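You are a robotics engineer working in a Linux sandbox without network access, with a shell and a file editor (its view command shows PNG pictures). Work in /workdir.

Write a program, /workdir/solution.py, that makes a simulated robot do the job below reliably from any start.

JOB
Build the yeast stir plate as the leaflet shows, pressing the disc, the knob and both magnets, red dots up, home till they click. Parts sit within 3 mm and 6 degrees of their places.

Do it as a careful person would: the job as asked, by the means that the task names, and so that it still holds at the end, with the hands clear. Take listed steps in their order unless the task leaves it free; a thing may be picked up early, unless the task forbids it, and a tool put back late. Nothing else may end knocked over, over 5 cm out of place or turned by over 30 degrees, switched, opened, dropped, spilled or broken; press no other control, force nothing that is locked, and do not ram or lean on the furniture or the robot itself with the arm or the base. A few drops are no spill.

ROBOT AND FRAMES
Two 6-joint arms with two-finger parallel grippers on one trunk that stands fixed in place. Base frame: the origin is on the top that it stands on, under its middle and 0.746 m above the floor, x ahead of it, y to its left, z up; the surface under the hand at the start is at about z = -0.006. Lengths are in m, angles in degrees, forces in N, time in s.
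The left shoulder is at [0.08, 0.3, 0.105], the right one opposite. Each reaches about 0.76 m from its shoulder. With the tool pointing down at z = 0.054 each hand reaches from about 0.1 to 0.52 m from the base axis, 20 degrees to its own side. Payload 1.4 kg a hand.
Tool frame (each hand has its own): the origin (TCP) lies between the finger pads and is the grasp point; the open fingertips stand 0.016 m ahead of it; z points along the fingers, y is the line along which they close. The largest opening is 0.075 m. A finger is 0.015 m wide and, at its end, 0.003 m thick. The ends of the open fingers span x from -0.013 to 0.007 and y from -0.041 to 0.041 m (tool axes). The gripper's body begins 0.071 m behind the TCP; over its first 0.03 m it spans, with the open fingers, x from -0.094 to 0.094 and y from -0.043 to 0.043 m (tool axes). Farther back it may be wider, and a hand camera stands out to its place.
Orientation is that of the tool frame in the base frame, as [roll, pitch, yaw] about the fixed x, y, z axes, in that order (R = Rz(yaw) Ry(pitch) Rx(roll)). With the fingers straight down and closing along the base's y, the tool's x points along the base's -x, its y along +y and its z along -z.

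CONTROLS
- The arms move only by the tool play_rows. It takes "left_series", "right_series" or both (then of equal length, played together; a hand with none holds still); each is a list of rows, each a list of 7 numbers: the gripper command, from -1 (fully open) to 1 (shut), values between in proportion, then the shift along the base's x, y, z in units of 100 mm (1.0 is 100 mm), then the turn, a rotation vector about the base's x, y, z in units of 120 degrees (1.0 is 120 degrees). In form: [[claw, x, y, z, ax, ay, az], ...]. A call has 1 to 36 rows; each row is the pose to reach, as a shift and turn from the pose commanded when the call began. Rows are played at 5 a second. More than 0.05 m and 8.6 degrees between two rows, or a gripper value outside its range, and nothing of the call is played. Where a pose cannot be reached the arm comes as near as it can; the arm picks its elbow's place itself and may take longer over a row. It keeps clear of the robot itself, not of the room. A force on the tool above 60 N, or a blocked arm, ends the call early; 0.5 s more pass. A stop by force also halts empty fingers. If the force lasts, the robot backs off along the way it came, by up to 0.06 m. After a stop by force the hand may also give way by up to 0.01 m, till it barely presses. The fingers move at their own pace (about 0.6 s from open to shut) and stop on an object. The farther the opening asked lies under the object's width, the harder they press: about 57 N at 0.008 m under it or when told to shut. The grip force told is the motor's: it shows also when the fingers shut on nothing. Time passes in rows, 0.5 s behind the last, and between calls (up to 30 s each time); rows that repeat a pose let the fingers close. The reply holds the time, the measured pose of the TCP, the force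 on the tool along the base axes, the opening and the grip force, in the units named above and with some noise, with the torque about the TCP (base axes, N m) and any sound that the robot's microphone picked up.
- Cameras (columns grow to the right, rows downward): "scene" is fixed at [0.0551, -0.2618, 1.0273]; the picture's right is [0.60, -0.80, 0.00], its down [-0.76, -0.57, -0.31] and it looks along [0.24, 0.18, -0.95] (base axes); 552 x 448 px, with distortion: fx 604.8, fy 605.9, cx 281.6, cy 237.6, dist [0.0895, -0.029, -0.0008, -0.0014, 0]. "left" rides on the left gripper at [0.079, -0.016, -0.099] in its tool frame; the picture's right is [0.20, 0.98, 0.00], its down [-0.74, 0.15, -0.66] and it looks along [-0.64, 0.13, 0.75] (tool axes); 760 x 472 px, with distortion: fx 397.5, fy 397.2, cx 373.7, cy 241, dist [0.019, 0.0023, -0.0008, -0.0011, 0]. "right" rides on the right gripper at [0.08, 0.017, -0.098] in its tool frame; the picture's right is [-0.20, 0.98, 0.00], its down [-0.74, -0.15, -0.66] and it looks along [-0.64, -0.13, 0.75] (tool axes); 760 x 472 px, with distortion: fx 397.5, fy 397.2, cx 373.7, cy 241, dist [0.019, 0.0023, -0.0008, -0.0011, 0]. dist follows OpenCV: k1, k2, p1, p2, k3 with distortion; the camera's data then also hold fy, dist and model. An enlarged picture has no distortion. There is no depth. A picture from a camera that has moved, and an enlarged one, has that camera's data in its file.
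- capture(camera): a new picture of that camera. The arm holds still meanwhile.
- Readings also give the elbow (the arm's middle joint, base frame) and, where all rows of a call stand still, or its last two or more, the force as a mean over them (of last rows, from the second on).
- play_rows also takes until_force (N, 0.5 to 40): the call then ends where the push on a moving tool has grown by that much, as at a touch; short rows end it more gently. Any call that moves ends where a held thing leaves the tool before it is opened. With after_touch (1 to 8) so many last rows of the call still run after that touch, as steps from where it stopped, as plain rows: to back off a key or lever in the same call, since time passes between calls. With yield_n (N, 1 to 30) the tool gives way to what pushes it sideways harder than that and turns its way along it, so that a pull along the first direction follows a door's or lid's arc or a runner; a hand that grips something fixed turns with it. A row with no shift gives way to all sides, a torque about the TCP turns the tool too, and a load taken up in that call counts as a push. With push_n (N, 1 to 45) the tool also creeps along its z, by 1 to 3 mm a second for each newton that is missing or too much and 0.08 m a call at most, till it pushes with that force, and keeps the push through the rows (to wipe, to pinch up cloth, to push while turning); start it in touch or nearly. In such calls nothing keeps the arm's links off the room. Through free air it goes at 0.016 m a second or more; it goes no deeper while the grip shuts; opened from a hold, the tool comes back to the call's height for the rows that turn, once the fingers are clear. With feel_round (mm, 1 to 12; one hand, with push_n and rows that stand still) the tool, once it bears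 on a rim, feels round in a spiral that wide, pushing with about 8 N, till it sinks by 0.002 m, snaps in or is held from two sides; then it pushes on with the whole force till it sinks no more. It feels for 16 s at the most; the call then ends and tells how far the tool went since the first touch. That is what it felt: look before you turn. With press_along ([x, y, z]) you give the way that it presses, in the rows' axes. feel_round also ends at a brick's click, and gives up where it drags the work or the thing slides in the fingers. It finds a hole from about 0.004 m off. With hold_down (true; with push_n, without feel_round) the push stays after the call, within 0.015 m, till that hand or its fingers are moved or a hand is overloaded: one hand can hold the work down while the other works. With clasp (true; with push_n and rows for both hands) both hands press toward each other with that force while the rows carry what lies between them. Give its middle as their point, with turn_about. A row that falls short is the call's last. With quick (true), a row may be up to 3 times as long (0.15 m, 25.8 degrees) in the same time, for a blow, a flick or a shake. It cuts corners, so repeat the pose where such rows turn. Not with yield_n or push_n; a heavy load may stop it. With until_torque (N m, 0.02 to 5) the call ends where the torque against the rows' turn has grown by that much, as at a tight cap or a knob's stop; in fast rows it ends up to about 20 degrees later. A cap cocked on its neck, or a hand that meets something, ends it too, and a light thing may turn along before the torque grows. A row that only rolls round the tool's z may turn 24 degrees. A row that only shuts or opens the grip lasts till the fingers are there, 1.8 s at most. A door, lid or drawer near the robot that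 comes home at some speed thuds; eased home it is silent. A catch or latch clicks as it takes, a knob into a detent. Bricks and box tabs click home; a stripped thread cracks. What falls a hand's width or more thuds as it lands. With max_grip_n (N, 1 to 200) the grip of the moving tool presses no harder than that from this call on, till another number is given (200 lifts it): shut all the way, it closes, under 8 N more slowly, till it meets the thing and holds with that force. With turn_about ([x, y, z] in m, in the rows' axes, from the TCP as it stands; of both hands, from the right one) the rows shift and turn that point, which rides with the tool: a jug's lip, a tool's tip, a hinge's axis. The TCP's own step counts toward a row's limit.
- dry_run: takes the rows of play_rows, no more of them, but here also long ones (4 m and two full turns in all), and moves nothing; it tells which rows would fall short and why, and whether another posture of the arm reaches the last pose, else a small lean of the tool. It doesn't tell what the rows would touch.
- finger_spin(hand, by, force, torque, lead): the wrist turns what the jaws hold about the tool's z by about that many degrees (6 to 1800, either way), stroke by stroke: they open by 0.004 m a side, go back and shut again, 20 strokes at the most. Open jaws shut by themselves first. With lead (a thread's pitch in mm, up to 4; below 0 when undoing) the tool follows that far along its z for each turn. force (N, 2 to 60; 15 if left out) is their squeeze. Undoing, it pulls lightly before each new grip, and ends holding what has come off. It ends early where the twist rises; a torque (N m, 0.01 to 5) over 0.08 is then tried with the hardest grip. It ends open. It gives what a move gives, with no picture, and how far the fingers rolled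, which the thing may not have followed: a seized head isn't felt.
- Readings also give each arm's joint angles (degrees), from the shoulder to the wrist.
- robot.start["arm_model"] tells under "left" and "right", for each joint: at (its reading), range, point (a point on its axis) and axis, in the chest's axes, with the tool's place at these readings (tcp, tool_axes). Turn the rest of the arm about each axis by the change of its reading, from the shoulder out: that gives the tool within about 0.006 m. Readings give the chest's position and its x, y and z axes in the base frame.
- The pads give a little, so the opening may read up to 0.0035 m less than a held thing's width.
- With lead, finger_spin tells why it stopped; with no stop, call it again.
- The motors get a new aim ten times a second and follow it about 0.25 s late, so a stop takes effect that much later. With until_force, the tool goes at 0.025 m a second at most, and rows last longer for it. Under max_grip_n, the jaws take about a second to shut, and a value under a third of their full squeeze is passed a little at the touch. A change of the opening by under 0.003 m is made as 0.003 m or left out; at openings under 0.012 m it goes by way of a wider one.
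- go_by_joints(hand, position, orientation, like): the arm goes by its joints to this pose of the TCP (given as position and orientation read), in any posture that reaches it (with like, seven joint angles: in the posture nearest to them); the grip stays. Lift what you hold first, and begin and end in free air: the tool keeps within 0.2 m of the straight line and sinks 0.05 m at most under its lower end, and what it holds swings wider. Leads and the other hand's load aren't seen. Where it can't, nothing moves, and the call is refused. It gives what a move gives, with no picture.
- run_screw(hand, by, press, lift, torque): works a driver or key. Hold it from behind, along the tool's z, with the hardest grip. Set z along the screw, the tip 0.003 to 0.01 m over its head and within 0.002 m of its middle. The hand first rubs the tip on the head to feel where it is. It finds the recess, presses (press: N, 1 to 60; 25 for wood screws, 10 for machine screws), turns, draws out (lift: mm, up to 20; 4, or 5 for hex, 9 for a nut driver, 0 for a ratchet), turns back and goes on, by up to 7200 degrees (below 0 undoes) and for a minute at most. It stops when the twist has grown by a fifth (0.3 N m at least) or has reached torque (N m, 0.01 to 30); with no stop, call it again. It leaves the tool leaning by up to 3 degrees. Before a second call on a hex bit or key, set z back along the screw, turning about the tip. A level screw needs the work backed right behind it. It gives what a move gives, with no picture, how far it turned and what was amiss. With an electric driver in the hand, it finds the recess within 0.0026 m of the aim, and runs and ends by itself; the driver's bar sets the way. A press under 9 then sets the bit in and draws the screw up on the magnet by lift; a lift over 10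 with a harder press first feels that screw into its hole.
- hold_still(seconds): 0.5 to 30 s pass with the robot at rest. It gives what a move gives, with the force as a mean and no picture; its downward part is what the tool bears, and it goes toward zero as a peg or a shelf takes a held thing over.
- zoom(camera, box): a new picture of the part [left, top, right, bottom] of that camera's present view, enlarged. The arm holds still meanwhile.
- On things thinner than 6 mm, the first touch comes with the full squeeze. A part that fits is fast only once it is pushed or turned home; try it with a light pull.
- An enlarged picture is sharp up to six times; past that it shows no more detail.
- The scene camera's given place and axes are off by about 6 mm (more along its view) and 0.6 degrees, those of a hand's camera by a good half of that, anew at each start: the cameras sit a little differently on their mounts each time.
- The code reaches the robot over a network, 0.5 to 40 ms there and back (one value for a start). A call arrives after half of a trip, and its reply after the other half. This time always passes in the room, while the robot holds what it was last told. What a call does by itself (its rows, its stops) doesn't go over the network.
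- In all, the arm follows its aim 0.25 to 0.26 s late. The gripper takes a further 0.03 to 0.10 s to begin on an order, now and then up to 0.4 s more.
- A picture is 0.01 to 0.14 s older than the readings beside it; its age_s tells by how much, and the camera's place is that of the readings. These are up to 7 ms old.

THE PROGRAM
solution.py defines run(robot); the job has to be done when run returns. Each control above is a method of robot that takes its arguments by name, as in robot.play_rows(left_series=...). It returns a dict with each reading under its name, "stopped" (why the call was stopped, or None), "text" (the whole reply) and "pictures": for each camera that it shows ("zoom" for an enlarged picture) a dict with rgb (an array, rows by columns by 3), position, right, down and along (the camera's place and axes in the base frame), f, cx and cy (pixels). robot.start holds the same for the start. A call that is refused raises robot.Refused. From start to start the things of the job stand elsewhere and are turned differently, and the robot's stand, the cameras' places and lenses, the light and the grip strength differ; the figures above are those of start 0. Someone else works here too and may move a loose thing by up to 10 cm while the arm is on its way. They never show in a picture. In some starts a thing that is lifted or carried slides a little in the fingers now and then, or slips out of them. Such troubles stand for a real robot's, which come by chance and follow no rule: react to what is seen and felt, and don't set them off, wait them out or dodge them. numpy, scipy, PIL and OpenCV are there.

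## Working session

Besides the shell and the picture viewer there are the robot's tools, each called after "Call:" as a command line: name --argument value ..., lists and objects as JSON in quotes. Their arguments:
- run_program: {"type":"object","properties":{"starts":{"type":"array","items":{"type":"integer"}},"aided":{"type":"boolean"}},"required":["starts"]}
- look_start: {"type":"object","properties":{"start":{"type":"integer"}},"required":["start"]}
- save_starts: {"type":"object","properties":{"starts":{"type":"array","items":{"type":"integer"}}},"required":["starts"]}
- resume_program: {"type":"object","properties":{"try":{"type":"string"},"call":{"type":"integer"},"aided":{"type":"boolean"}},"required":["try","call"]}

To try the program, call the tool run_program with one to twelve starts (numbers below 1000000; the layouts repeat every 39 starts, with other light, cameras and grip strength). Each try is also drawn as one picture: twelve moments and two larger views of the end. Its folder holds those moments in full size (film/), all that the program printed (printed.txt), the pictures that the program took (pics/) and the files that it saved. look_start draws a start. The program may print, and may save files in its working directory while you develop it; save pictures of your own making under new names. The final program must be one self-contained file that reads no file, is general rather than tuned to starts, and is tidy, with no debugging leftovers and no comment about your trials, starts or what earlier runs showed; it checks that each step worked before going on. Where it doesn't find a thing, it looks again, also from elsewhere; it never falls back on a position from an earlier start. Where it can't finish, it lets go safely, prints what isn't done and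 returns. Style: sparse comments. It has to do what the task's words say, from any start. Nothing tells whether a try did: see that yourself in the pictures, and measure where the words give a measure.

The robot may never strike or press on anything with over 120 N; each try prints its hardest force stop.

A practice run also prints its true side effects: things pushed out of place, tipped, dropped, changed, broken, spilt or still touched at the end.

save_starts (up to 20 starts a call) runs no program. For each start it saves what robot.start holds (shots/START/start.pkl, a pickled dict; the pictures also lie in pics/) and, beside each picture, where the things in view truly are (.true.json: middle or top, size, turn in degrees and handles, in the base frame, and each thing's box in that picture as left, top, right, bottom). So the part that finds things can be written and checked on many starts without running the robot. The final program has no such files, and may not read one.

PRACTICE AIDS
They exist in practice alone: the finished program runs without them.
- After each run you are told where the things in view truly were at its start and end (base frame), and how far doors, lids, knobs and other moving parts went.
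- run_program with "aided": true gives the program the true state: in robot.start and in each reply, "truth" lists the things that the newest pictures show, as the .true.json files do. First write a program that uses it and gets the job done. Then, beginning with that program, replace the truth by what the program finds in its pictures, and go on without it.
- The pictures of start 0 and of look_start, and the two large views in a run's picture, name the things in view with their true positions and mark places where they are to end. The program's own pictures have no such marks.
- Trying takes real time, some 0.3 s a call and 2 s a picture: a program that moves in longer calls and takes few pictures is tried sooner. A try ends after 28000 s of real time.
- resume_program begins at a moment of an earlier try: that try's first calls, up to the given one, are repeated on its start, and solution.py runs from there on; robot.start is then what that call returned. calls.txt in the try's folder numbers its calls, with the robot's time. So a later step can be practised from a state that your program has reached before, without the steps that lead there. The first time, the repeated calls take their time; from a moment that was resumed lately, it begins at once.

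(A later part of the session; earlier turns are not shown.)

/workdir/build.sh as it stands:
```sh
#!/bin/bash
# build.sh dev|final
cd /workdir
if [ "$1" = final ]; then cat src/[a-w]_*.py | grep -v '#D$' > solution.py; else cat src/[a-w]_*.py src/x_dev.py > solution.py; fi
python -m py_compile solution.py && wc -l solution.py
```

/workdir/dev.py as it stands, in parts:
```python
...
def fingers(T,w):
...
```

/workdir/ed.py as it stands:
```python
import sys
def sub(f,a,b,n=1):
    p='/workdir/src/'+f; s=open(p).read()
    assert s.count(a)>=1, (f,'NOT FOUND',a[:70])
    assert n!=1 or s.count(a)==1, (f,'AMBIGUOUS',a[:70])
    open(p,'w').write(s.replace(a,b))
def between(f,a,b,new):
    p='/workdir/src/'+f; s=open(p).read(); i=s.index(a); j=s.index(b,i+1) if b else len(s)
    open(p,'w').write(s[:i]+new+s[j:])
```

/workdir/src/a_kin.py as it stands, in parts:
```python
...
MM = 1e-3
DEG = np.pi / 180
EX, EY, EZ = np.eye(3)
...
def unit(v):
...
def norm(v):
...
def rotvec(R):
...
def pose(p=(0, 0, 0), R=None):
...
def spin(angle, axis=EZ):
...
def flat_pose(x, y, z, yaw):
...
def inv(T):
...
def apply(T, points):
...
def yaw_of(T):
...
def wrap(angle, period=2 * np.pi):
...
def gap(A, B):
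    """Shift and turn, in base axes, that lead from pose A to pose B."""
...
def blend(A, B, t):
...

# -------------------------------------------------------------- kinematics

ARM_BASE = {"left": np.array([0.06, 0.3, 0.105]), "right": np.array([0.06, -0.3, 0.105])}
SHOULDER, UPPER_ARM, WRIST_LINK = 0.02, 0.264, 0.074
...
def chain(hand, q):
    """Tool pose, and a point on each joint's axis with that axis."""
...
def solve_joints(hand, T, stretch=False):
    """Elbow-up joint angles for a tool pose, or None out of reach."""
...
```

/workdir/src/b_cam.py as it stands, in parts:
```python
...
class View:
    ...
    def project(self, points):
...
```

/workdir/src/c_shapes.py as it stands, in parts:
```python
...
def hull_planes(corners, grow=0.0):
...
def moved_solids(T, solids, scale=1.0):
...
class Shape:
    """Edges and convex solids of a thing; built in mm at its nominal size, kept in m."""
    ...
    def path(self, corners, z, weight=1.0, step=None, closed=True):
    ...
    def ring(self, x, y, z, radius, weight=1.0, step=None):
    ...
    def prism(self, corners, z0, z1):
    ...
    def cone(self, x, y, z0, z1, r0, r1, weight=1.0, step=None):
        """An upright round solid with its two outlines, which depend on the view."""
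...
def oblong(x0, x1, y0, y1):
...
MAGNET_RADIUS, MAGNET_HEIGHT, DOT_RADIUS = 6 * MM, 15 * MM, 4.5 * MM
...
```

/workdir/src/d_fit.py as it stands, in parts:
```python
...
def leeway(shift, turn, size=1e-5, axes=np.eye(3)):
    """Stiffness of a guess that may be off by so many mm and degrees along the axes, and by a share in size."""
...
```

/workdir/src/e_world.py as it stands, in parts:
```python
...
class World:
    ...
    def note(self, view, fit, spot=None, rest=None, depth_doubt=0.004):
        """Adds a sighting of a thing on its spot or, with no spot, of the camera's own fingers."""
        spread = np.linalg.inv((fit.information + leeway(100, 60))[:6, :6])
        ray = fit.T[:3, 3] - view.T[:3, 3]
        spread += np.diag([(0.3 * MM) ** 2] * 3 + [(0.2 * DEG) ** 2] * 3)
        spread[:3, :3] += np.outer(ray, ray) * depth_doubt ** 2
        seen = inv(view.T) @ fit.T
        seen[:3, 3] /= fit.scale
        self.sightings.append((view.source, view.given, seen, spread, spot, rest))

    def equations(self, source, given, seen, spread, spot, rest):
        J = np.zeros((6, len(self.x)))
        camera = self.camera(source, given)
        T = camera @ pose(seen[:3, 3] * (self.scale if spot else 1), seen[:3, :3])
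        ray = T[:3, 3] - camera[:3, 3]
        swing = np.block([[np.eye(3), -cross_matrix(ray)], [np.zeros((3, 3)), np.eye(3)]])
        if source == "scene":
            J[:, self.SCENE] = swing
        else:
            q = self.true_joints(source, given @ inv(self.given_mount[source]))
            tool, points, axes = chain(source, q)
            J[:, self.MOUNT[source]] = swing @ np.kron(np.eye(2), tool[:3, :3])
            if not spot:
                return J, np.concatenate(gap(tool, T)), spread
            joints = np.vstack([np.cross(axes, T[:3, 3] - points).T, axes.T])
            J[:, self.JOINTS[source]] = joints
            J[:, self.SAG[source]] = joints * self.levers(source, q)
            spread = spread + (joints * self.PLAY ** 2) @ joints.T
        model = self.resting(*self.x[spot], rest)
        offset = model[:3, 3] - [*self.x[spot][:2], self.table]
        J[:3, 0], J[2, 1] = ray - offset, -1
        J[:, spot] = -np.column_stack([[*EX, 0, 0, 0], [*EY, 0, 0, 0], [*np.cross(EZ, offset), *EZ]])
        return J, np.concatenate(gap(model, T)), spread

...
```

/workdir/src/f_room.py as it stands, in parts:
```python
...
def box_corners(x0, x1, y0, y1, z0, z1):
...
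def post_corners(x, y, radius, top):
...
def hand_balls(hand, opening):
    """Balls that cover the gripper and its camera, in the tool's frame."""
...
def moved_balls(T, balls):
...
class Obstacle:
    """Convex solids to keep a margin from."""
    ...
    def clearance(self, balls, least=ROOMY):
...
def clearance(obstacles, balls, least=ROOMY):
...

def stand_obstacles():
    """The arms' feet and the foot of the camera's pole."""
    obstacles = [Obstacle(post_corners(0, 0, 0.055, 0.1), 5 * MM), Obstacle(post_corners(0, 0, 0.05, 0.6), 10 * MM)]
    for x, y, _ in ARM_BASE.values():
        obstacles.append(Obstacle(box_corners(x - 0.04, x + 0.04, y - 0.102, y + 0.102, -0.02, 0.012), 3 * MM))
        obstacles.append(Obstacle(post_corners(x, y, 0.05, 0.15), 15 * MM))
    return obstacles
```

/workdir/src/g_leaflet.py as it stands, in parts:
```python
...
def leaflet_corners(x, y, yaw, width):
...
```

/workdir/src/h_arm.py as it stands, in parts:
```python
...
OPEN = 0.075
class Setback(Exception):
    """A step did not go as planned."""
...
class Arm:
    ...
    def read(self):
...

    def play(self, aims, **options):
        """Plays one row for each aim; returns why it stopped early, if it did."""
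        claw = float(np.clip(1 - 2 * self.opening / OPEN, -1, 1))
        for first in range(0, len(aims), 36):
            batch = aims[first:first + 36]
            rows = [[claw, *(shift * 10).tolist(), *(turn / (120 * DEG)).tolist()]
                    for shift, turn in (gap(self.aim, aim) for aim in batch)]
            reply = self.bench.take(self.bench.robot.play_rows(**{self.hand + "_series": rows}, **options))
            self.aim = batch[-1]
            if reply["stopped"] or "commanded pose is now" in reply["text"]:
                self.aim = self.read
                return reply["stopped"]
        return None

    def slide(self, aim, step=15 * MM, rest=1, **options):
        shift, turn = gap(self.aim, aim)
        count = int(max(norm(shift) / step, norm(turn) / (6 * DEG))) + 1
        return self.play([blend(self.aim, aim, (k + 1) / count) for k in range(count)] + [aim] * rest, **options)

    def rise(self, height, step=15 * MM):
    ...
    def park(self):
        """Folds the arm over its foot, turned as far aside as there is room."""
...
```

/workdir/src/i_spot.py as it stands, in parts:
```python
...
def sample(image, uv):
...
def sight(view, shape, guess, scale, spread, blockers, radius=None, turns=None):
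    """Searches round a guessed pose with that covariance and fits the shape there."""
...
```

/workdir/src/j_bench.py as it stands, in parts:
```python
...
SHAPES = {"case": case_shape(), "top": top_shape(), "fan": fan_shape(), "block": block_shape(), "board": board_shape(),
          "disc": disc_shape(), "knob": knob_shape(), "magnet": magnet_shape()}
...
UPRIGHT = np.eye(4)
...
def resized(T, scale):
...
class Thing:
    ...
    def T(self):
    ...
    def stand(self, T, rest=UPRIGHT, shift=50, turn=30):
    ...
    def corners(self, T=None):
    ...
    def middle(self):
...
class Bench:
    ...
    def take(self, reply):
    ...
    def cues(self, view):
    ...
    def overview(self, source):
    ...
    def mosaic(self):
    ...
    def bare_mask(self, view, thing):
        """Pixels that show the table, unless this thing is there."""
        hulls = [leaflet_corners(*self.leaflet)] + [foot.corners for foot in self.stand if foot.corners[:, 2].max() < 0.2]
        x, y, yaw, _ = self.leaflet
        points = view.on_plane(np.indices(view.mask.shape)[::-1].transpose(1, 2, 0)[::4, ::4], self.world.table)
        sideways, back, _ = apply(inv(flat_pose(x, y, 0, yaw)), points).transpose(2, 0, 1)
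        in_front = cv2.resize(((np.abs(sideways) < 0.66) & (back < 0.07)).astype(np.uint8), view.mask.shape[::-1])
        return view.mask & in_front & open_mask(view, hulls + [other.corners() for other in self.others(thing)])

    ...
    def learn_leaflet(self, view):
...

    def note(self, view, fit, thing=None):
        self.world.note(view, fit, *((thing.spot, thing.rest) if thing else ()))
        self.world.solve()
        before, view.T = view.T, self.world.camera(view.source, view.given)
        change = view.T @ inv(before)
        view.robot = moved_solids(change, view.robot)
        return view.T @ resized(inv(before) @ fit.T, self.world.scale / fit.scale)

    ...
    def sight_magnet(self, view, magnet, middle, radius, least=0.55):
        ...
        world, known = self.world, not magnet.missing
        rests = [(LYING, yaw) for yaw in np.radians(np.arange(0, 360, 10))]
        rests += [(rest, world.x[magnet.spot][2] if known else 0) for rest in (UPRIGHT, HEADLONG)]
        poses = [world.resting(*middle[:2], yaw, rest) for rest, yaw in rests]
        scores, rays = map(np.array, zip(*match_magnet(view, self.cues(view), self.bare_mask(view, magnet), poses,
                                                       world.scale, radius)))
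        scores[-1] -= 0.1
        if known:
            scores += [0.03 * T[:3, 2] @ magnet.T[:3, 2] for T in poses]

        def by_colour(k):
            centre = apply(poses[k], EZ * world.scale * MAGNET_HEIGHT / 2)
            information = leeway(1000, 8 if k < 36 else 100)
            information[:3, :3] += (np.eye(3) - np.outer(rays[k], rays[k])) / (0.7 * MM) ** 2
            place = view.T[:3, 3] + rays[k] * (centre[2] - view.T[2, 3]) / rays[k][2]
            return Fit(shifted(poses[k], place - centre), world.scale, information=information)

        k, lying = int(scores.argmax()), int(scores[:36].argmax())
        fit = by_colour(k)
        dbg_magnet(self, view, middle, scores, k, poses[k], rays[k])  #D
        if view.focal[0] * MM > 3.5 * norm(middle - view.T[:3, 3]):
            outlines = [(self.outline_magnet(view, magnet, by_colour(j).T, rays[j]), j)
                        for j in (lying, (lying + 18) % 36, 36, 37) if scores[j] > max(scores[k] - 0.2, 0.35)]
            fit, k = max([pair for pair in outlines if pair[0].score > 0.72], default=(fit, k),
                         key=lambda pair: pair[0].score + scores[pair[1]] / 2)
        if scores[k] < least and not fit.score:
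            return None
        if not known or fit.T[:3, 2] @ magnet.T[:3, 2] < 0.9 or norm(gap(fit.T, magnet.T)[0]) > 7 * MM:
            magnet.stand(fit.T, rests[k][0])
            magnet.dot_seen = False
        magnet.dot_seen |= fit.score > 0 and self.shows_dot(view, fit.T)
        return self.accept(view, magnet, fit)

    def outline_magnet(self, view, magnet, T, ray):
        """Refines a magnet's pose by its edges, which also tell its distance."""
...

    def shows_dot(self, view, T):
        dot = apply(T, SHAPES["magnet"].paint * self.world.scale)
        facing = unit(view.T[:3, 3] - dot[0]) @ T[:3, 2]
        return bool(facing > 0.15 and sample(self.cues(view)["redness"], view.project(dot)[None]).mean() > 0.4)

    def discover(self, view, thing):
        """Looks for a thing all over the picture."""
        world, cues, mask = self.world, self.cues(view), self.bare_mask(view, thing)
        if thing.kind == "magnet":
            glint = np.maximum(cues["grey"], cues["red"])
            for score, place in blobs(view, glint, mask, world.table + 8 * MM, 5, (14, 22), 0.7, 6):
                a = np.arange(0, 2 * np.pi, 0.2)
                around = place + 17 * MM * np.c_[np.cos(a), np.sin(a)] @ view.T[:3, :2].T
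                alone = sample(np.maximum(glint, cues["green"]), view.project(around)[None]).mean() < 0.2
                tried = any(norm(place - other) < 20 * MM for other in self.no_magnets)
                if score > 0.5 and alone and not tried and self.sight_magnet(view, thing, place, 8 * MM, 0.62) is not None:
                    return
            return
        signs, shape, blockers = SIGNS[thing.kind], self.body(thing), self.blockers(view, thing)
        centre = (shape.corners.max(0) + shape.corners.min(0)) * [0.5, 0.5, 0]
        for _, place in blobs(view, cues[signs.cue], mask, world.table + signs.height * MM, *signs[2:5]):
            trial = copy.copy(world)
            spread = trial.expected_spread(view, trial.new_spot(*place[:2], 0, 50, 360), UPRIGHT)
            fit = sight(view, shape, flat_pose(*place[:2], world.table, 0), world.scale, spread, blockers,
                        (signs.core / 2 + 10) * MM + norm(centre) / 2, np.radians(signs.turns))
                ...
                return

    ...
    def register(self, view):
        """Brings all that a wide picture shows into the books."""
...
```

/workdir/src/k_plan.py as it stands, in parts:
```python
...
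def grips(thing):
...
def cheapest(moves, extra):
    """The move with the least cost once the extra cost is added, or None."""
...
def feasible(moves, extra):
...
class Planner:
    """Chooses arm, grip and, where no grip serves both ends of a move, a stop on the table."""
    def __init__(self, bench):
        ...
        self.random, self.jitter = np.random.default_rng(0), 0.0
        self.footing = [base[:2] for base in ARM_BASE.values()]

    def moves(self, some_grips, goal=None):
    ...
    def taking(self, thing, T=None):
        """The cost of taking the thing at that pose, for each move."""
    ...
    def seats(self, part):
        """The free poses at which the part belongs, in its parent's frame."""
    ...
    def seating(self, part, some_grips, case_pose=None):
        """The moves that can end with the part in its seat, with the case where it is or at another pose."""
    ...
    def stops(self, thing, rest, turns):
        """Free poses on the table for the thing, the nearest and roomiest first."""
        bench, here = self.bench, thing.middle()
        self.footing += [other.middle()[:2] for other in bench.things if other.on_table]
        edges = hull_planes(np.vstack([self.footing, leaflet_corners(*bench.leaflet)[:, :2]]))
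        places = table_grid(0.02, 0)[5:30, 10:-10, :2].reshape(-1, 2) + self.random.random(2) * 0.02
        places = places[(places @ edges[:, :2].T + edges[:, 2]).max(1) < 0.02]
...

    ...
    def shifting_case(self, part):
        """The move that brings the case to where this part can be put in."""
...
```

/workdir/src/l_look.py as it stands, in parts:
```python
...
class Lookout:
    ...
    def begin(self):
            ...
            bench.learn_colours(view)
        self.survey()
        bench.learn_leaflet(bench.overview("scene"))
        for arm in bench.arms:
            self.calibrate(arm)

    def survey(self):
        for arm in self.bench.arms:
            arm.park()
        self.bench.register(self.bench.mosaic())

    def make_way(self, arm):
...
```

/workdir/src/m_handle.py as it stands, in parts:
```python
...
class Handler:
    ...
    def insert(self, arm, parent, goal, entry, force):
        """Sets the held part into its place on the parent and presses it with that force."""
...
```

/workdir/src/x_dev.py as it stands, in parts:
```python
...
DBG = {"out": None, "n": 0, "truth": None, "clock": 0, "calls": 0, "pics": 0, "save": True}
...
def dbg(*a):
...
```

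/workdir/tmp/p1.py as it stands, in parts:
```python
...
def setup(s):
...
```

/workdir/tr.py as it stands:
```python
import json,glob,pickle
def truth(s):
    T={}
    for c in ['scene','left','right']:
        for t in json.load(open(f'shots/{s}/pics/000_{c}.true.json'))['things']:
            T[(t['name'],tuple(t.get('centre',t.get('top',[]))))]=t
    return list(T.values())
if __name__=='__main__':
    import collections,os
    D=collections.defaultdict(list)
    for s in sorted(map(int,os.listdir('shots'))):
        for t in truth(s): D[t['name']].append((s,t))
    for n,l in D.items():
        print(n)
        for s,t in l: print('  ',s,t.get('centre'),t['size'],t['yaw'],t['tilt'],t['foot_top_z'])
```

```bash
cd /workdir && cat src/g_leaflet.py | head -30; cat tmp/p1.py; cat tmp/p3.py
```

```text
# ------------------------------------------------------------- the leaflet

LEAFLET_PRINT = np.array([[int(c) for c in row] for row in """
    87778777888789999999 88888798988999899998 89898899989989898888 98449987999635785256 96359865697535765356
    98589666696666865567 79997799988999699999 96568997899788899999 75445886788646789999 65445875887656689989
    87778888887766888888 89997778888887668888 89985668888887668888 89963488888887458888 88887688877777557777
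    """.split()], float)
LEAFLET_RUN, LEAFLET_RISE, LEAFLET_DEPTH = 0.39, 0.61, 0.458


def open_mask(view, hulls):
    """Pixels that none of the hulls, each given by its corners, covers."""
    mask = np.ones(view.rgb.shape[:2], np.uint8)
    for corners in hulls:
        ahead = corners[(corners - view.T[:3, 3]) @ view.T[:3, 2] > 0.01]
        if len(ahead) > 2:
            cv2.fillConvexPoly(mask, cv2.convexHull(view.project(ahead).astype(np.int32)), 0)
    return mask


def leaflet_corners(x, y, yaw, width):
    profile = ((0, -0.05), (0, 0.02), (LEAFLET_RUN, LEAFLET_RISE + 0.02), (LEAFLET_DEPTH, LEAFLET_RISE),
               (LEAFLET_DEPTH, -0.05))
    return apply(flat_pose(x, y, 0, yaw), width * np.array([(a, *p) for a in (-0.5, 0.5) for p in profile]))


def find_leaflet(view, mask, table):
    """Middle of the lower edge (x, y), yaw and width of the leaflet, and how well its print matches."""
import sys; sys.path.insert(0,'/workdir')
from dev import *
import tr
class R: pass
def setup(s):
    r=R();r.start=pickle.load(open(f'shots/{s}/start.pkl','rb'));B=Bench(r);T=tr.truth(s)+tr.truth(s+39);sc=true_scale(T);W=B.world
    W.x[0]=sc;W.x[1]=T[0]['foot_top_z'][0];seen=set();mi=0
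    for t in T:
        k=SHORT.get(t['name']);key=(k,tuple(np.round(t['centre'],2)))
        if key in seen: continue
        seen.add(key)
        if k=='leaflet': B.leaflet=np.array([*apply(true_pose(t,1),(0,-t['size'][1]/2,0))[:2],t['yaw']*DEG,t['size'][0]])
        elif k=='magnet':
            if mi<2: B.magnets[mi].stand(W.resting(*t['centre'][:2],t['yaw']*DEG,LYING),LYING);mi+=1
        elif k in SIGNS: getattr(B,k).stand(true_pose(t,sc))
    return B
def tilt(m): return m.arm.hand[0]+'%.1f'%m.cost
if __name__=='__main__':
  DBG['out']=open('/dev/null','w')
  for s in map(int,sys.argv[1:]):
    B=setup(s);P=Planner(B);o=[];t0=time.time()
    for part in (B.board,B.fan,B.disc,*B.magnets,B.top,B.knob):
        if not part.on_table: continue
        o.append(' '+part.kind[:3]+':')
        for it in range(4):
            up=copy.copy(part);up.rest=UPRIGHT
            E=P.seating(part,grips(up))
            if part.rest is LYING:
                m,rest=P.raising(part,P.direct(up,E)[1])
                if not m: o.append('FAIL');break
                o.append(('up' if rest is UPRIGHT else 'mv')+tilt(m)+',');part.stand(m.goal if rest is LYING else pose(m.goal[:3,3]),rest);continue
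            m,E=P.direct(part,E)
            if part is B.board and it==0 and (not m or m.cost>2 or P.case_cost(B.case.T)>2):
                c=P.shifting_case(part)
                if c: o.append('CASE%s(%.0fmm,%.0f),'%(tilt(c),norm(c.goal[:3,3]-B.case.T[:3,3])/MM,wrap(yaw_of(c.goal)-yaw_of(B.case.T))/DEG));B.case.stand(c.goal);continue
                o.append('noCASE,')
            if m: o.append(tilt(m));break
            m=part is not B.board and P.handing_over(part,E)
            if not m: o.append('FAIL');break
            o.append('mv'+tilt(m)+',');part.stand(m.goal)
        part.ride(P.parent(part),P.seats(part)[0])
    print(s,''.join(o),round(time.time()-t0),flush=True)
import sys; sys.path.insert(0,'/workdir');sys.path.insert(0,'/workdir/tmp')
from p1 import *
B=setup(8);P=Planner(B)
print(B.leaflet,[(t.kind,t.middle()[:2]) for t in B.things if t.on_table])
obs=B.obstacles(without=[B.board])
for g in grips(B.board):
  for a in B.arms:
    T=B.board.T@g.G;q=solve_joints(a.hand,T)
    if joint_margin(q)>-0.1:
        print(a.hand,round(-np.arcsin(g.G[2,0])/DEG),q/DEG,effort(a,T,g.wide,obs),[(i,round(a.room(q,g.wide,[o])/MM)) for i,o in enumerate(obs) if a.room(q,g.wide,[o])<0.002], joint_margin(solve_joints(a.hand,shifted(T,HOVER*EZ)))/DEG)
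```

```bash
cd /workdir && cat > tmp/e1.py <<'EOF'
from ed import *
# a: direction of a lying magnet
sub('j_bench.py','''            scores += [0.03 * T[:3, 2] @ magnet.T[:3, 2] for T in poses]''','''            scores += [(0.06 if magnet.dot_seen else 0.03) * T[:3, 2] @ magnet.T[:3, 2] for T in poses]''')
sub('j_bench.py','''        k, lying = int(scores.argmax()), int(scores[:36].argmax())
''','''        def likelihood(T):
            return self.dot_shown(view, T) + (0.25 * T[:3, 2] @ magnet.T[:3, 2] if known else 0)

        k, lying = int(scores.argmax()), int(scores[:36].argmax())
''')
sub('j_bench.py','''        if scores[k] < least and not fit.score:
            return None
''','''        if fit.score and k < 36:
            pivot = pose(apply(fit.T, EZ * world.scale * MAGNET_HEIGHT / 2))
            reverse = pivot @ spin(np.pi) @ inv(pivot) @ fit.T
            if likelihood(reverse) > likelihood(fit.T):
                fit = self.outline_magnet(view, magnet, reverse, rays[k])
        if scores[k] < least and not fit.score:
            return None
''')
sub('j_bench.py','fit.score > 0 and self.shows_dot(view, fit.T)','fit.score > 0 and self.dot_shown(view, fit.T) > 0')
between('j_bench.py','    def shows_dot(','    def discover(','''    def dot_shown(self, view, T):
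        """1 where a magnet at that pose shows its red dot, -1 where that end is plain, 0 where it is out of sight."""
        dot = apply(T, SHAPES["magnet"].paint * self.world.scale)
        facing, uv = unit(view.T[:3, 3] - dot[0]) @ T[:3, 2], view.project(dot)[None]
        if facing > 0.15 and sample(self.cues(view)["redness"], uv).mean() > 0.4:
            return 1
        return -int(facing > 0.35 and sample(view.mask, uv).all())

''')
# b: stand landmark
sub('e_world.py','''        """Adds a sighting of a thing on its spot or, with no spot, of the camera's own fingers."""''','''        """Adds a sighting of a thing on its spot or, with no spot, of the camera's own fingers or stand."""''')
sub('e_world.py','''            J[:, self.SCENE] = swing
''','''            J[:, self.SCENE] = swing
            if not spot:
                return J, np.concatenate(gap(np.eye(4), T)), spread + np.diag([MM ** 2] * 3 + [(0.2 * DEG) ** 2] * 3)
''')
between('f_room.py','def stand_obstacles',None,'''def stand_obstacles():
    """The arms' feet and the foot of the camera's pole."""
    obstacles = [Obstacle(post_corners(0, 0, 0.053, 0.06), 5 * MM), Obstacle(post_corners(0, 0, 0.04, 0.6), 10 * MM)]
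    for x, y, _ in ARM_BASE.values():
        plates = [box_corners(x - a, x + a, y - b, y + b, -0.02, z) for a, b, z in ((0.045, 0.11, 0), (0.036, 0.1, 0.012))]
        obstacles.append(Obstacle(np.vstack(plates), 2 * MM))
        obstacles.append(Obstacle(post_corners(x, y, 0.05, 0.15), 15 * MM))
    return obstacles
''')
s=open('src/c_shapes.py').read()
s+='''

def stand_shape():
    shape = Shape(5)
    for side in (-1, 1):
        plate = oblong(15, 105, side * 190, side * 410)
        shape.prism(plate, -3, 0)
        shape.path(plate, 0)
        shape.cone(60, side * 300, 0, 130, 40, 60, 0)
    shape.ring(0, 0, 3.6, 52, step=3)
    shape.cone(0, 0, 0, 30, 47, 47, 0)
    shape.cone(0, 0, 30, 600, 22, 22, 0)
    return shape
'''
open('src/c_shapes.py','w').write(s)
sub('j_bench.py','''    def note(self, view, fit, thing=None):''','''    def learn_stand(self, view):
        """Finds out from the robot's feet in its picture how the scene camera sits."""
        fit = sight(view, stand_shape(), np.eye(4), 1, np.linalg.inv(leeway(12, 0.6))[:6, :6], view.robot)
        dbg("stand", fit.score, fit.count, fit.T[:3, 3] / MM, rotvec(fit.T[:3, :3]) / DEG)  #D
        if fit.score > 0.6 and fit.count > 60:
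            self.note(view, fit)

    def note(self, view, fit, thing=None):''')
sub('j_bench.py','''        hulls = [leaflet_corners(*self.leaflet)] + [foot.corners for foot in self.stand if foot.corners[:, 2].max() < 0.2]
''','''        hulls = [leaflet_corners(*self.leaflet)]
        hulls += [foot.corners for foot in self.stand if thing.missing and foot.corners[:, 2].max() < 0.2]
''')
sub('l_look.py','''        self.survey()
        bench.learn_leaflet(bench.overview("scene"))
''','''        self.make_way(None)
        view = bench.mosaic()
        bench.learn_stand(view)
        bench.learn_leaflet(bench.overview("scene"))
        bench.register(view)
        bench.learn_leaflet(bench.overview("scene"))
''')
sub('l_look.py','''        for arm in self.bench.arms:
            arm.park()
        self.bench.register''','''        self.make_way(None)
        self.bench.register''')
# d: play
between('h_arm.py','    def play(','    def slide(','''    def play(self, aims, **options):
        """Plays a row for each aim, and more where they lie far apart; returns why it stopped early, if it did."""
        claw = float(np.clip(1 - 2 * self.opening / OPEN, -1, 1))
        aims = [T for a, b in zip([self.aim] + aims, aims) for T in stepped(a, b, 47 * MM, 8.2 * DEG)]
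        for first in range(0, len(aims), 36):
            batch = aims[first:first + 36]
            rows = [[claw, *(shift * 10).tolist(), *(turn / (120 * DEG)).tolist()]
                    for shift, turn in (gap(self.aim, aim) for aim in batch)]
            try:
                reply = self.bench.take(self.bench.robot.play_rows(**{self.hand + "_series": rows}, **options))
            except self.bench.robot.Refused as refusal:
                raise Setback(f"a move was refused: {refusal}") from None
            self.aim = batch[-1]
            if reply["stopped"] or "commanded pose is now" in reply["text"]:
                self.aim = self.read
                return reply["stopped"]
        return None

''')
sub('h_arm.py','''        shift, turn = gap(self.aim, aim)
        count = int(max(norm(shift) / step, norm(turn) / (6 * DEG))) + 1
        return self.play([blend(self.aim, aim, (k + 1) / count) for k in range(count)] + [aim] * rest, **options)
''','''        return self.play(stepped(self.aim, aim, step, 6 * DEG) + [aim] * rest, **options)
''')
sub('a_kin.py','''

# -------------------------------------------------------------- kinematics''','''

def stepped(A, B, step, angle):
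    """Poses that lead from A to B in steps no longer than that."""
    shift, turn = gap(A, B)
    count = int(max(norm(shift) / step, norm(turn) / angle)) + 1
    return [blend(A, B, (k + 1) / count) for k in range(count)]


# -------------------------------------------------------------- kinematics''')
EOF
PYTHONPATH=. python tmp/e1.py && ./build.sh dev && ./s.sh 026 && grep -n "TEXT" runs/026_start13/out.txt | tail -5 | cut -c1-700
```

```text
2467 solution.py
== runs/026_start13
36:board-r; ok; 106:fan-r; ok; 154:disc-r; ok; 211:carry magnet-l; 249:carry magnet-r; 252:REPLAN; 258:carry magnet-r; 278:TEXT ['right hand out of reach, approached as far as the arm can: row 10 (row 10: the arm would meet the other; 280:TEXT ['right hand out of reach, approached as far as the arm can: row 1 (row 1: the arm would meet the other a; 280:SETBACK the hand does not get to its place
== runs/026_start18
36:carry case-l; 41:SETBACK the case is not where it was; 53:carry case-l; 82:board-l; ok; 147:fan-l; ok; 198:disc-l; ok; 251:carry magnet-r; 280:magnet-l; ok; 340:carry magnet-l; 342:REPLAN; 348:carry magnet-l; 350:REPLAN; 356:carry magnet-l; 358:REPLAN; 364:carry magnet-l; 366:REPLAN; 372:carry magnet-l; 374:REPLAN; 380:carry magnet-l; 382:REPLAN; 388:carry magnet-l; 390:REPLAN; 396:carry magnet-l; 398:REPLAN; 409:END cpu 73.056
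== runs/026_start2
36:board-l; ok; 98:fan-r; ok; 165:disc-l; 170:REPLAN the disc is not where it was; 170:disc-l; ok; 218:carry magnet-l; 248:magnet-l; ok; 300:SETBACK the magnet is not where it was; 329:SETBACK no red dot is to be seen; 366:SETBACK the magnet is not to be found; 386:SETBACK the magnet is not where it was; 424:SETBACK the magnet is not to be found; 437:TEXT ['right hand out of reach, approached as far as the arm can: row 36 (row 36: the arm would meet the other; 444:SETBACK the magnet is not where it was; 482:SETBACK the magnet is not to be found; 519:SETBACK the magnet is not to be found; 541:END cpu 104.534
== runs/026_start6
35:board-r; ok; 103:fan-r; ok; 160:disc-r; ok; 208:carry magnet-l; 210:REPLAN; 212:TEXT ['right hand out of reach, approached as far as the arm can: row 26 (row 26: the arm would meet the other; 216:carry magnet-l; 218:REPLAN; 220:TEXT ['right hand out of reach, approached as far as the arm can: row 26 (row 26: the arm would meet the other; 224:carry magnet-l; 229:REPLAN; 231:TEXT ['right hand out of reach, approached as far as the arm can: row 26 (row 26: the arm would meet the other; 235:carry magnet-l; 240:REPLAN; 242:TEXT ['right hand out of reach, approached as far as the arm can: row 26 (row 26: the arm would meet the other; 246:carry magnet-l; 273:magnet-r; 275:TEXT ['right hand out of reach, approached as far as the arm can: row 27 (row 27: the arm would meet the other; 278:TEXT ['right hand out of reach, approached as far as the arm can: row 1 (row 1: the arm would meet the other a; 278:SETBACK the hand does not get to its place; 281:TEXT ['left hand out of reach, approached as far as the arm can: row 5 (row 5: the arm would meet the other ar; 282:TEXT ['right hand out of reach, approached as far as the arm can: row 1 (row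 1: joint 4 at its end (1 is at th; 291:magnet-r; 292:TEXT ['left hand out of reach, approached as far as the arm can: row 3 (row 3: the arm would meet
133:200|224   TEXT ['heard: snap']
176:278|334   TEXT ['right hand out of reach, approached as far as the arm can: row 10 (row 10: the arm would meet the other arm; short by 0.003 m and 3.0 degrees)']
178:280|335   TEXT ['right hand out of reach, approached as far as the arm can: row 1 (row 1: the arm would meet the other arm; short by 0.005 m and 0.0 degrees)']
```

```bash
cd /workdir && export OMP_NUM_THREADS=1 OPENBLAS_NUM_THREADS=1 && python tmp/p3.py; ls shots/8 shots/8/* | head -20
```

```text
[ 0.5  -0.03 -2.5   0.42] [('case', array([0.44, 0.36])), ('top', array([0.22, 0.17])), ('fan', array([0.62, 0.43])), ('block', array([0.61, 0.17])), ('board', array([0.61, 0.17])), ('disc', array([0.44, 0.11])), ('knob', array([0.39, 0.18])), ('magnet', array([0.57, 0.23])), ('magnet', array([0.53, 0.19]))]
left 35 [-16.5   47.45 -29.85  41.83 -17.95 -27.55] 0.0 [] 33.259824252674875
left 44 [-18.15  40.21 -13.15  24.32 -22.95 -26.01] 0.0 [] 53.363015385982344
shots/8/start.pkl

shots/8:
pics
start.pkl

shots/8/pics:
000_left.json
000_left.png
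000_left.true.json
000_right.json
000_right.png
000_right.true.json
000_scene.json
000_scene.png
000_scene.true.json
```

View /workdir/shots/8/pics/000_scene.png

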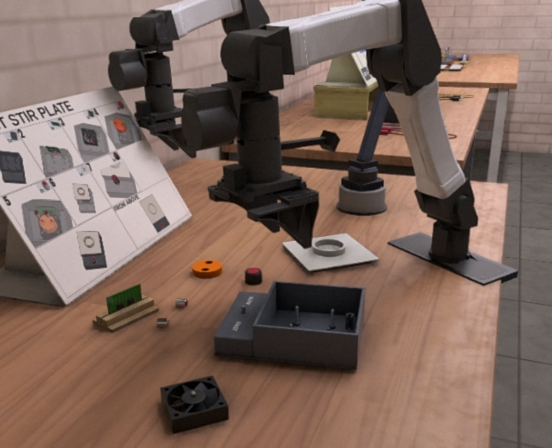

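```bash
cd /workdir && export OMP_NUM_THREADS=1 OPENBLAS_NUM_THREADS=1 && cat > tmp/p4.py <<'EOF'
import sys; sys.path.insert(0,'/workdir');sys.path.insert(0,'/workdir/tmp')
from p1 import *
for s in range(20):
    B=setup(s)
    L=flat_pose(*B.leaflet[:2],0,B.leaflet[2])
    print(s,B.leaflet,'bases in leaflet frame',apply(inv(L),[ARM_BASE['left'],ARM_BASE['right']])[:,:2].ravel(), 'case',apply(inv(L),B.case.middle())[:2],round(wrap(yaw_of(B.case.T)-B.leaflet[2])/DEG),'block',apply(inv(L),B.block.middle())[:2],round(wrap(yaw_of(B.block.T)-B.leaflet[2],np.pi)/DEG))
print({t['name'] for t in tr.truth(8)})
EOF
python tmp/p4.py
```

```text
0 [ 0.49 -0.08 -1.5   0.39] bases in leaflet frame [-0.41 -0.4   0.19 -0.44] case [ 0.08 -0.2 ] 7 block [-0.14 -0.26] -23
1 [ 0.54 -0.02 -1.43  0.43] bases in leaflet frame [-0.38 -0.43  0.21 -0.51] case [ 0.1  -0.27] 11 block [-0.09 -0.23] -14
2 [ 0.55  0.01 -1.57  0.41] bases in leaflet frame [-0.29 -0.49  0.31 -0.49] case [ 0.04 -0.32] -132 block [-0.06 -0.14] 3
3 [ 0.53 -0.04 -1.52  0.41] bases in leaflet frame [-0.37 -0.45  0.23 -0.48] case [-0.04 -0.35] -172 block [-0.21 -0.2 ] 34
4 [ 0.53 -0.11 -1.54  0.39] bases in leaflet frame [-0.43 -0.46  0.17 -0.48] case [ 0.06 -0.25] 123 block [-0.16 -0.15] -8
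5 [ 0.51 -0.07 -1.71  0.44] bases in leaflet frame [-0.3  -0.5   0.29 -0.41] case [ 0.14 -0.21] 169 block [ 0.03 -0.09] 14
6 [ 0.48  0.19 -0.38  0.4 ] bases in leaflet frame [-0.43 -0.05 -0.2  -0.61] case [ 0.11 -0.33] 174 block [-0.05 -0.15] -21
7 [ 0.54  0.06 -1.26  0.41] bases in leaflet frame [-0.37 -0.38  0.2  -0.57] case [-0.05 -0.25] 159 block [-0.22 -0.19] 15
8 [ 0.5  -0.03 -2.5   0.42] bases in leaflet frame [ 0.15 -0.53  0.51 -0.05] case [-0.19 -0.35] -172 block [-0.21 -0.1 ] -21
9 [ 0.49  0.01 -0.63  0.43] bases in leaflet frame [-0.52 -0.02 -0.17 -0.51] case [ 0.03 -0.14] -23 block [-0.08 -0.28] -22
10 [ 0.5  -0.18 -1.34  0.43] bases in leaflet frame [-0.57 -0.32  0.02 -0.45] case [-0.1  -0.21] -22 block [-0.24 -0.23] -4
11 [ 0.54 -0.12 -1.54  0.44] bases in leaflet frame [-0.44 -0.47  0.16 -0.49] case [-0.03 -0.28] -173 block [-0.19 -0.16] 28
12 [ 0.52  0.02 -1.43  0.44] bases in leaflet frame [-0.34 -0.42  0.25 -0.5 ] case [ 0.12 -0.24] 9 block [ 0.03 -0.11] 13
13 [ 0.58  0.18 -0.12  0.43] bases in leaflet frame [-0.53  0.06 -0.46 -0.54] case [-0.11 -0.35] 115 block [-0.22 -0.22] 4
14 [ 0.48 -0.22 -1.92  0.43] bases in leaflet frame [-0.34 -0.57  0.22 -0.37] case [-0.   -0.34] 36 block [-0.08 -0.16] -7
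15 [ 0.49 -0.08 -1.57  0.4 ] bases in leaflet frame [-0.38 -0.43  0.22 -0.43] case [-0.06 -0.33] -117 block [-0.13 -0.14] -19
16 [ 0.55 -0.06 -1.45  0.4 ] bases in leaflet frame [-0.42 -0.44  0.18 -0.52] case [ 0.04 -0.3 ] 26 block [-0.01 -0.08] 2
17 [ 0.5  -0.03 -1.38  0.41] bases in leaflet frame [-0.41 -0.37  0.18 -0.49] case [ 0.07 -0.19] -155 block [-0.11 -0.08] 6
18 [0.58 0.26 0.02 0.39] bases in leaflet frame [-0.52  0.05 -0.53 -0.55] case [-0.09 -0.17] 9 block [-0.24 -0.21] -17
19 [ 0.5  -0.12 -1.22  0.42] bases in leaflet frame [-0.54 -0.27  0.02 -0.47] case [ 0.01 -0.23] -4 block [-0.15 -0.17] 31
{'stir plate top', 'stir plate case', 'fan', 'magnet', 'magnet disc', 'leaflet', 'speed board', 'speed knob', 'slotted block'}
```

```bash
cd /workdir && export OMP_NUM_THREADS=1 OPENBLAS_NUM_THREADS=1 && cat > tmp/e1.py <<'EOF'
from ed import *
sub('k_plan.py','''        self.footing += [other.middle()[:2] for other in bench.things if other.on_table]
        edges = hull_planes(np.vstack([self.footing, leaflet_corners(*bench.leaflet)[:, :2]]))
''','''        self.footing += [other.middle()[:2] for other in bench.things if other.on_table and other.kind != "magnet"]
        x, y, yaw, _ = bench.leaflet
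        before_leaflet = apply(flat_pose(x, y, 0, yaw), box_corners(-0.38, 0.38, -0.38, 0, 0, 0))
        edges = hull_planes(np.vstack([self.footing, before_leaflet[:, :2]]))
''')
sub('k_plan.py','''        self.footing = [base[:2] for base in ARM_BASE.values()]
''','''        self.footing = []
''')
EOF
PYTHONPATH=. python tmp/e1.py && ./build.sh dev && cat > tmp/p3.py <<'EOF'
import sys; sys.path.insert(0,'/workdir');sys.path.insert(0,'/workdir/tmp')
from p1 import *
B=setup(8);P=Planner(B);DBG['out']=sys.stdout
takes=feasible(P.moves(grips(B.board)), P.taking(B.board))
print([(m.arm.hand,m.cost) for m in takes])
st=feasible(P.moves(grips(B.case)), P.taking(B.case)); print(len(st),[(m.arm.hand[0],round(m.cost,1)) for m in st][:20])
n=0;nf=0;ns=0;t0=time.time()
for cost,T,free in P.stops(B.case,UPRIGHT,np.radians(np.arange(0,360,20))):
    n+=1
    if n%7: continue
    if not free(): continue
    nf+=1
    E=P.seating(B.board,[m.grip for m in takes],T); E=[e for e in E if e.arm.hand=='left']
    if E:
        ns+=1
        if ns<15: print(round(cost,2),T[:2,3],round(yaw_of(T)/DEG),norm((T[:3,3]-ARM_BASE['left'])[:2]),[round(e.cost,1) for e in E], cheapest(st,lambda m:P.taking(B.case)(m,T)) is not None)
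print(n,nf,ns,time.time()-t0, yaw_of(B.case.T)/DEG)
print(P.shifting_case(B.board))
EOF
python tmp/p3.py | cut -c1-200 | head -30
```

```text
2469 solution.py
[('left', 1.4), ('left', 1.76)]
24 [('l', 1.7), ('l', 0.0), ('l', 0.5), ('l', 1.0), ('l', 1.0), ('l', 1.4), ('l', 1.8), ('l', 0.7), ('l', 0.9), ('l', 1.1), ('l', 0.6), ('l', 1.0), ('l', 1.4), ('l', 1.8), ('l', 0.6), ('l', 0.5), ('l'
2952 181 0 1.6249408721923828 45.0
0|0 transfer case 24 0 13.149
None
```

```bash
cd /workdir && export OMP_NUM_THREADS=1 OPENBLAS_NUM_THREADS=1 && cat > tmp/p3.py <<'EOF'
import sys; sys.path.insert(0,'/workdir');sys.path.insert(0,'/workdir/tmp')
from p1 import *
B=setup(8);P=Planner(B);DBG['out']=sys.stdout
sc=B.world.scale;print(sc)
o=Obstacle(B.case.corners(),MM,moved_solids(B.case.T,B.case.shape.solids,sc))
a=B.arms[0]
for g in grips(B.board):
    T=B.case.T@resized(P.seats(B.board)[0],sc)@g.G
    b=moved_balls(T,hand_balls('left',g.width+5*MM)); c=[o.clearance(x[None]) for x in b]
    q=solve_joints('left',B.board.T@g.G,True); 
    print(round(-np.arcsin(g.G[2,0])/DEG),round(min(c)/MM,1),hand_balls('left',g.width+5*MM)[np.argmin(c)]/MM, q/DEG, norm(gap(chain('left',q)[0],B.board.T@g.G)[0])/MM)
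EOF
python tmp/p3.py | cut -c1-200 | head -30; sed -n '/^def case_shape/,/^def top_shape/p;/^def board_shape/,/^def disc_shape/p' src/c_shapes.py
```

```text
1.035836551966292
0 1.5 [ 7.   10.33 -2.    0.92] [-15.26  70.59 -76.01  95.42  -0.   148.74] 15.24094753047448
12 1.5 [ 7.   10.33 -2.    0.92] [-13.22  71.6  -76.01 104.92   5.83 151.31] 60.76681749309411
-12 -0.6 [-19.98  12.43  -5.5    1.09] [-17.44  51.31 -37.    65.64  -6.58 147.14] 2.387624894196368e-13
24 0.9 [ 7.   12.43 -5.5   1.09] [-11.41  73.47 -76.01 114.11  10.79 154.66] 104.29009608658232
-24 -2.9 [-22.95  14.53  -9.     1.27] [-19.64  41.22 -14.03  42.92 -13.71 146.77] 2.0206364052201324e-13
35 -0.7 [ 7.   12.43 -5.5   1.09] [ -9.96  75.76 -76.01 122.44  14.54 158.26] 141.33164106766188
44 -1.0 [ 7.   14.53 -9.    1.27] [ -8.95  77.97 -76.01 129.25  17.04 161.5 ] 168.97314664968624
0 1.5 [  7.   -10.33  -2.     0.92] [-10.84  73.03 -76.01  92.99  -0.   -26.84] 89.27450940132029
12 1.5 [ -1.   -10.33  -2.     0.92] [-12.57  71.11 -76.01  84.33  -5.71 -28.04] 46.01686730516616
-12 -0.6 [-19.98 -12.43  -5.5    1.09] [ -9.37  75.34 -76.01 101.55   5.11 -24.88] 130.23981495978794
24 0.9 [  7.   -12.43  -5.5    1.09] [-14.54  70.02 -76.01  75.01 -11.93 -28.32] 0.7019060973313171
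-24 -2.9 [-22.95 -14.53  -9.     1.27] [ -8.16  78.16 -76.01 109.97   9.58 -22.28] 167.14417272686538
35 -0.7 [  7.   -12.43  -5.5    1.09] [-16.5   47.45 -29.85  41.83 -17.95 -27.55] 1.4152622167509189e-13
44 -1.0 [  7.   -14.53  -9.     1.27] [-18.15  40.21 -13.15  24.32 -22.95 -26.01] 2.242025235105681e-13
def case_shape(out=64, inner=60.3, rim=49.5, floor=6, front=114, desk=29, pin=24, pin_r=1.95, pin_z=30.1, tip_z=33, tip_r=0.7,
               foot_r=4.9, foot_z=9.7, gy=47.1, gw=5, gx0=23, gx1=32, gz=25.8, sw=2.9, sx=29, ky=92.1, kr=2.9, kz=40.5, kt=42, ktr=1.9):
    s = Shape(4)
    s.prism(oblong(-out, out, -front, out), 0, floor)
    s.prism(oblong(-out, out, -front, -inner), 0, desk)
    for a in (-1, 1):
        s.prism(oblong(a * inner, a * out, -out, out), 0, rim)
        s.prism(oblong(-out, out, a * inner, a * out), 0, rim)
        guide = oblong(a * gx0, a * gx1, gy - gw, gy + gw)
        s.prism(guide, 0, gz)
        s.path(guide + oblong(a * gx0, a * sx, gy + sw, gy - sw), gz, step=2)
        s.uprights(guide, floor, gz, step=3)
    s.path(square(out), rim)
    s.path(square(inner), rim)
    s.path(square(inner), floor, 0.5, 6)
    s.uprights(square(inner), floor, rim, 0.5, 6)
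    s.path(oblong(-out, out, -front, out), 0, 0.5)
    s.path([(-out, -out), (-out, -front), (out, -front), (out, -out)], desk)
    s.uprights([(-out, out), (out, out)], 0, rim)
    s.uprights([(-out, -out), (out, -out)], desk, rim)
    s.uprights([(-out, -front), (out, -front)], 0, desk)
    for x, y in square(pin):
        s.cone(x, y, 0, foot_z, foot_r, foot_r, 0)
        s.ring(x, y, foot_z, foot_r, 0.5, 3)
        s.ring(x, y, floor, foot_r, 0.5, 3)
        s.cone(x, y, foot_z, pin_z, pin_r, pin_r, step=2.5)
        s.cone(x, y, pin_z, tip_z, pin_r, tip_r, step=1.5)
    s.cone(0, -ky, desk, kz, kr, kr, step=1.5)
    s.cone(0, -ky, kz, kt, kr, ktr, step=1)
    s.ring(0, -ky, kt, ktr, step=1)
    s.ring(0, -ky, desk, kr, step=1.5)
    s.painted((-50, -12, 12, 50), (-106, -75, -40, 0, 35), (floor + 1, desk + 1))
    return s


def fan_shape(half=30, top=18, hole=24, hole_r=2.7, duct=28.2, hub=12.8, hub_z=17.5, kr=2.5, kz=21.8, kt=23.5, ktr=1.5):
    s = Shape(2)
    s.prism(square(half), 0, top)
    s.path(square(half), top)
    s.path(square(half), 0, 0.6)
    s.uprights(square(half), 0, top)
    for x, y in square(hole):
        s.ring(x, y, top, hole_r, step=1.2)
    s.ring(0, 0, top, duct, 0.7, 3)
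    s.cone(0, 0, 0, hub_z, hub, hub, 0)
    s.ring(0, 0, hub_z, hub, 0.4, 3)
    s.cone(0, 0, hub_z, kz, kr, kr, step=1)
    s.cone(0, 0, kz, kt, kr, ktr, step=1)
    s.ring(0, 0, kt, ktr, step=1)
    s.painted((-27, -9, 9, 27), (-27, -9, 9, 27), (top,))
    return s


def disc_shape(r=24, top=12, hole=14.5, hole_r=6.25):
    s = Shape(2)
    s.cone(0, 0, 0, top, r, r)
    s.ring(0, 0, 0, r, 0.7)
    s.ring(0, 0, top, r)
    for a in (-1, 1):
        s.ring(a * hole, 0, top, hole_r, step=1.2)
    s.painted((-6, 0, 6), (-18, -9, 0, 9, 18), (top,))
    return s


def top_shape(half=64, under=6.5, face=8.8, top=20, out=28.9, inner=24.8):
def board_shape(half=28, t=0.8, top=36, c0=4.1, c1=14, z0=9.4, z1=19, ct=2.4):
    s = Shape(1.5)
    s.prism(oblong(-half, half, -t, t), 0, top)
    s.uprights(oblong(-half, half, -t, t), 0, top)
    for z in (0, top):
        s.path(oblong(-half, half, -t, t), z)
    for a in (-1, 1):
        chip = oblong(a * c0, a * c1, -ct, ct)
        s.prism(chip, z0, z1)
        s.uprights(chip, z0, z1, 0.5)
        s.path(chip, z1, 0.5)
    s.painted((-24, -12, 0, 12, 24), (-t, t), (24, 30, 35))
    return s


def block_shape(hx=40, hy=22, foot=5.8, rx=40, ry=11.7, slot=1.4, top=16):
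    s = Shape(3)
    s.prism(oblong(-hx, hx, -hy, hy), 0, foot)
    s.path(oblong(-hx, hx, -hy, hy), 0, 0.5)
    s.path(oblong(-hx, hx, -hy, hy), foot)
    s.path(oblong(-rx, rx, -ry, ry), foot, 0.5)
    for a in (-1, 1):
        s.prism(oblong(-rx, rx, a * slot, a * ry), 0, top)
        s.path(oblong(-rx, rx, a * slot, a * ry), top)
    s.uprights(oblong(-rx, rx, -ry, ry), foot, top, 0.5)
    return s


def finger_shape(half=37.5, fx=6.8, fx2=7, tz=16.4, bx=-6.3, sx=-37.7, sz=-22, sy=1.1, fy=2, o0=2.75, o1=5.9, o1z=-3, o2=13.7, o2z=-28, i0=0.3, o3=5.3):
    s = Shape(1.5)
    for a in (-1, 1):
        def at(x, y, z):
            return x, a * (half + y), z
        s.line(at(fx - 2, i0, tz), at(bx + 1, i0, tz), 2)
        s.line(at(bx - 1, i0, tz - 1), at(sx, sy, sz), 1, 2.5)
        s.line(at(fx, o0, tz - 2), at(fx, o1, o1z), 2)
        s.line(at(fx, o3, o1z - 2), at(fx2, o2, o2z), 1, 2.5)
        s.line(at(fx - 0.6, i0 + 0.6, tz - 0.6), at(fx - 0.6, i0 + 1.8, tz - 0.6), 4, 0.4)
        s.corners = np.vstack([s.corners, np.array([at(fx, 0, tz), at(sx, sy, sz), at(fx, o2, o2z)]) * MM])
    return s


def stand_shape():
    shape = Shape(5)
    for side in (-1, 1):
        plate = oblong(15, 105, side * 190, side * 410)
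        shape.prism(plate, -3, 0)
        shape.path(plate, 0)
        shape.cone(60, side * 300, 0, 130, 40, 60, 0)
    shape.ring(0, 0, 3.6, 52, step=3)
    shape.cone(0, 0, 0, 30, 47, 47, 0)
    shape.cone(0, 0, 30, 600, 22, 22, 0)
    return shape
```

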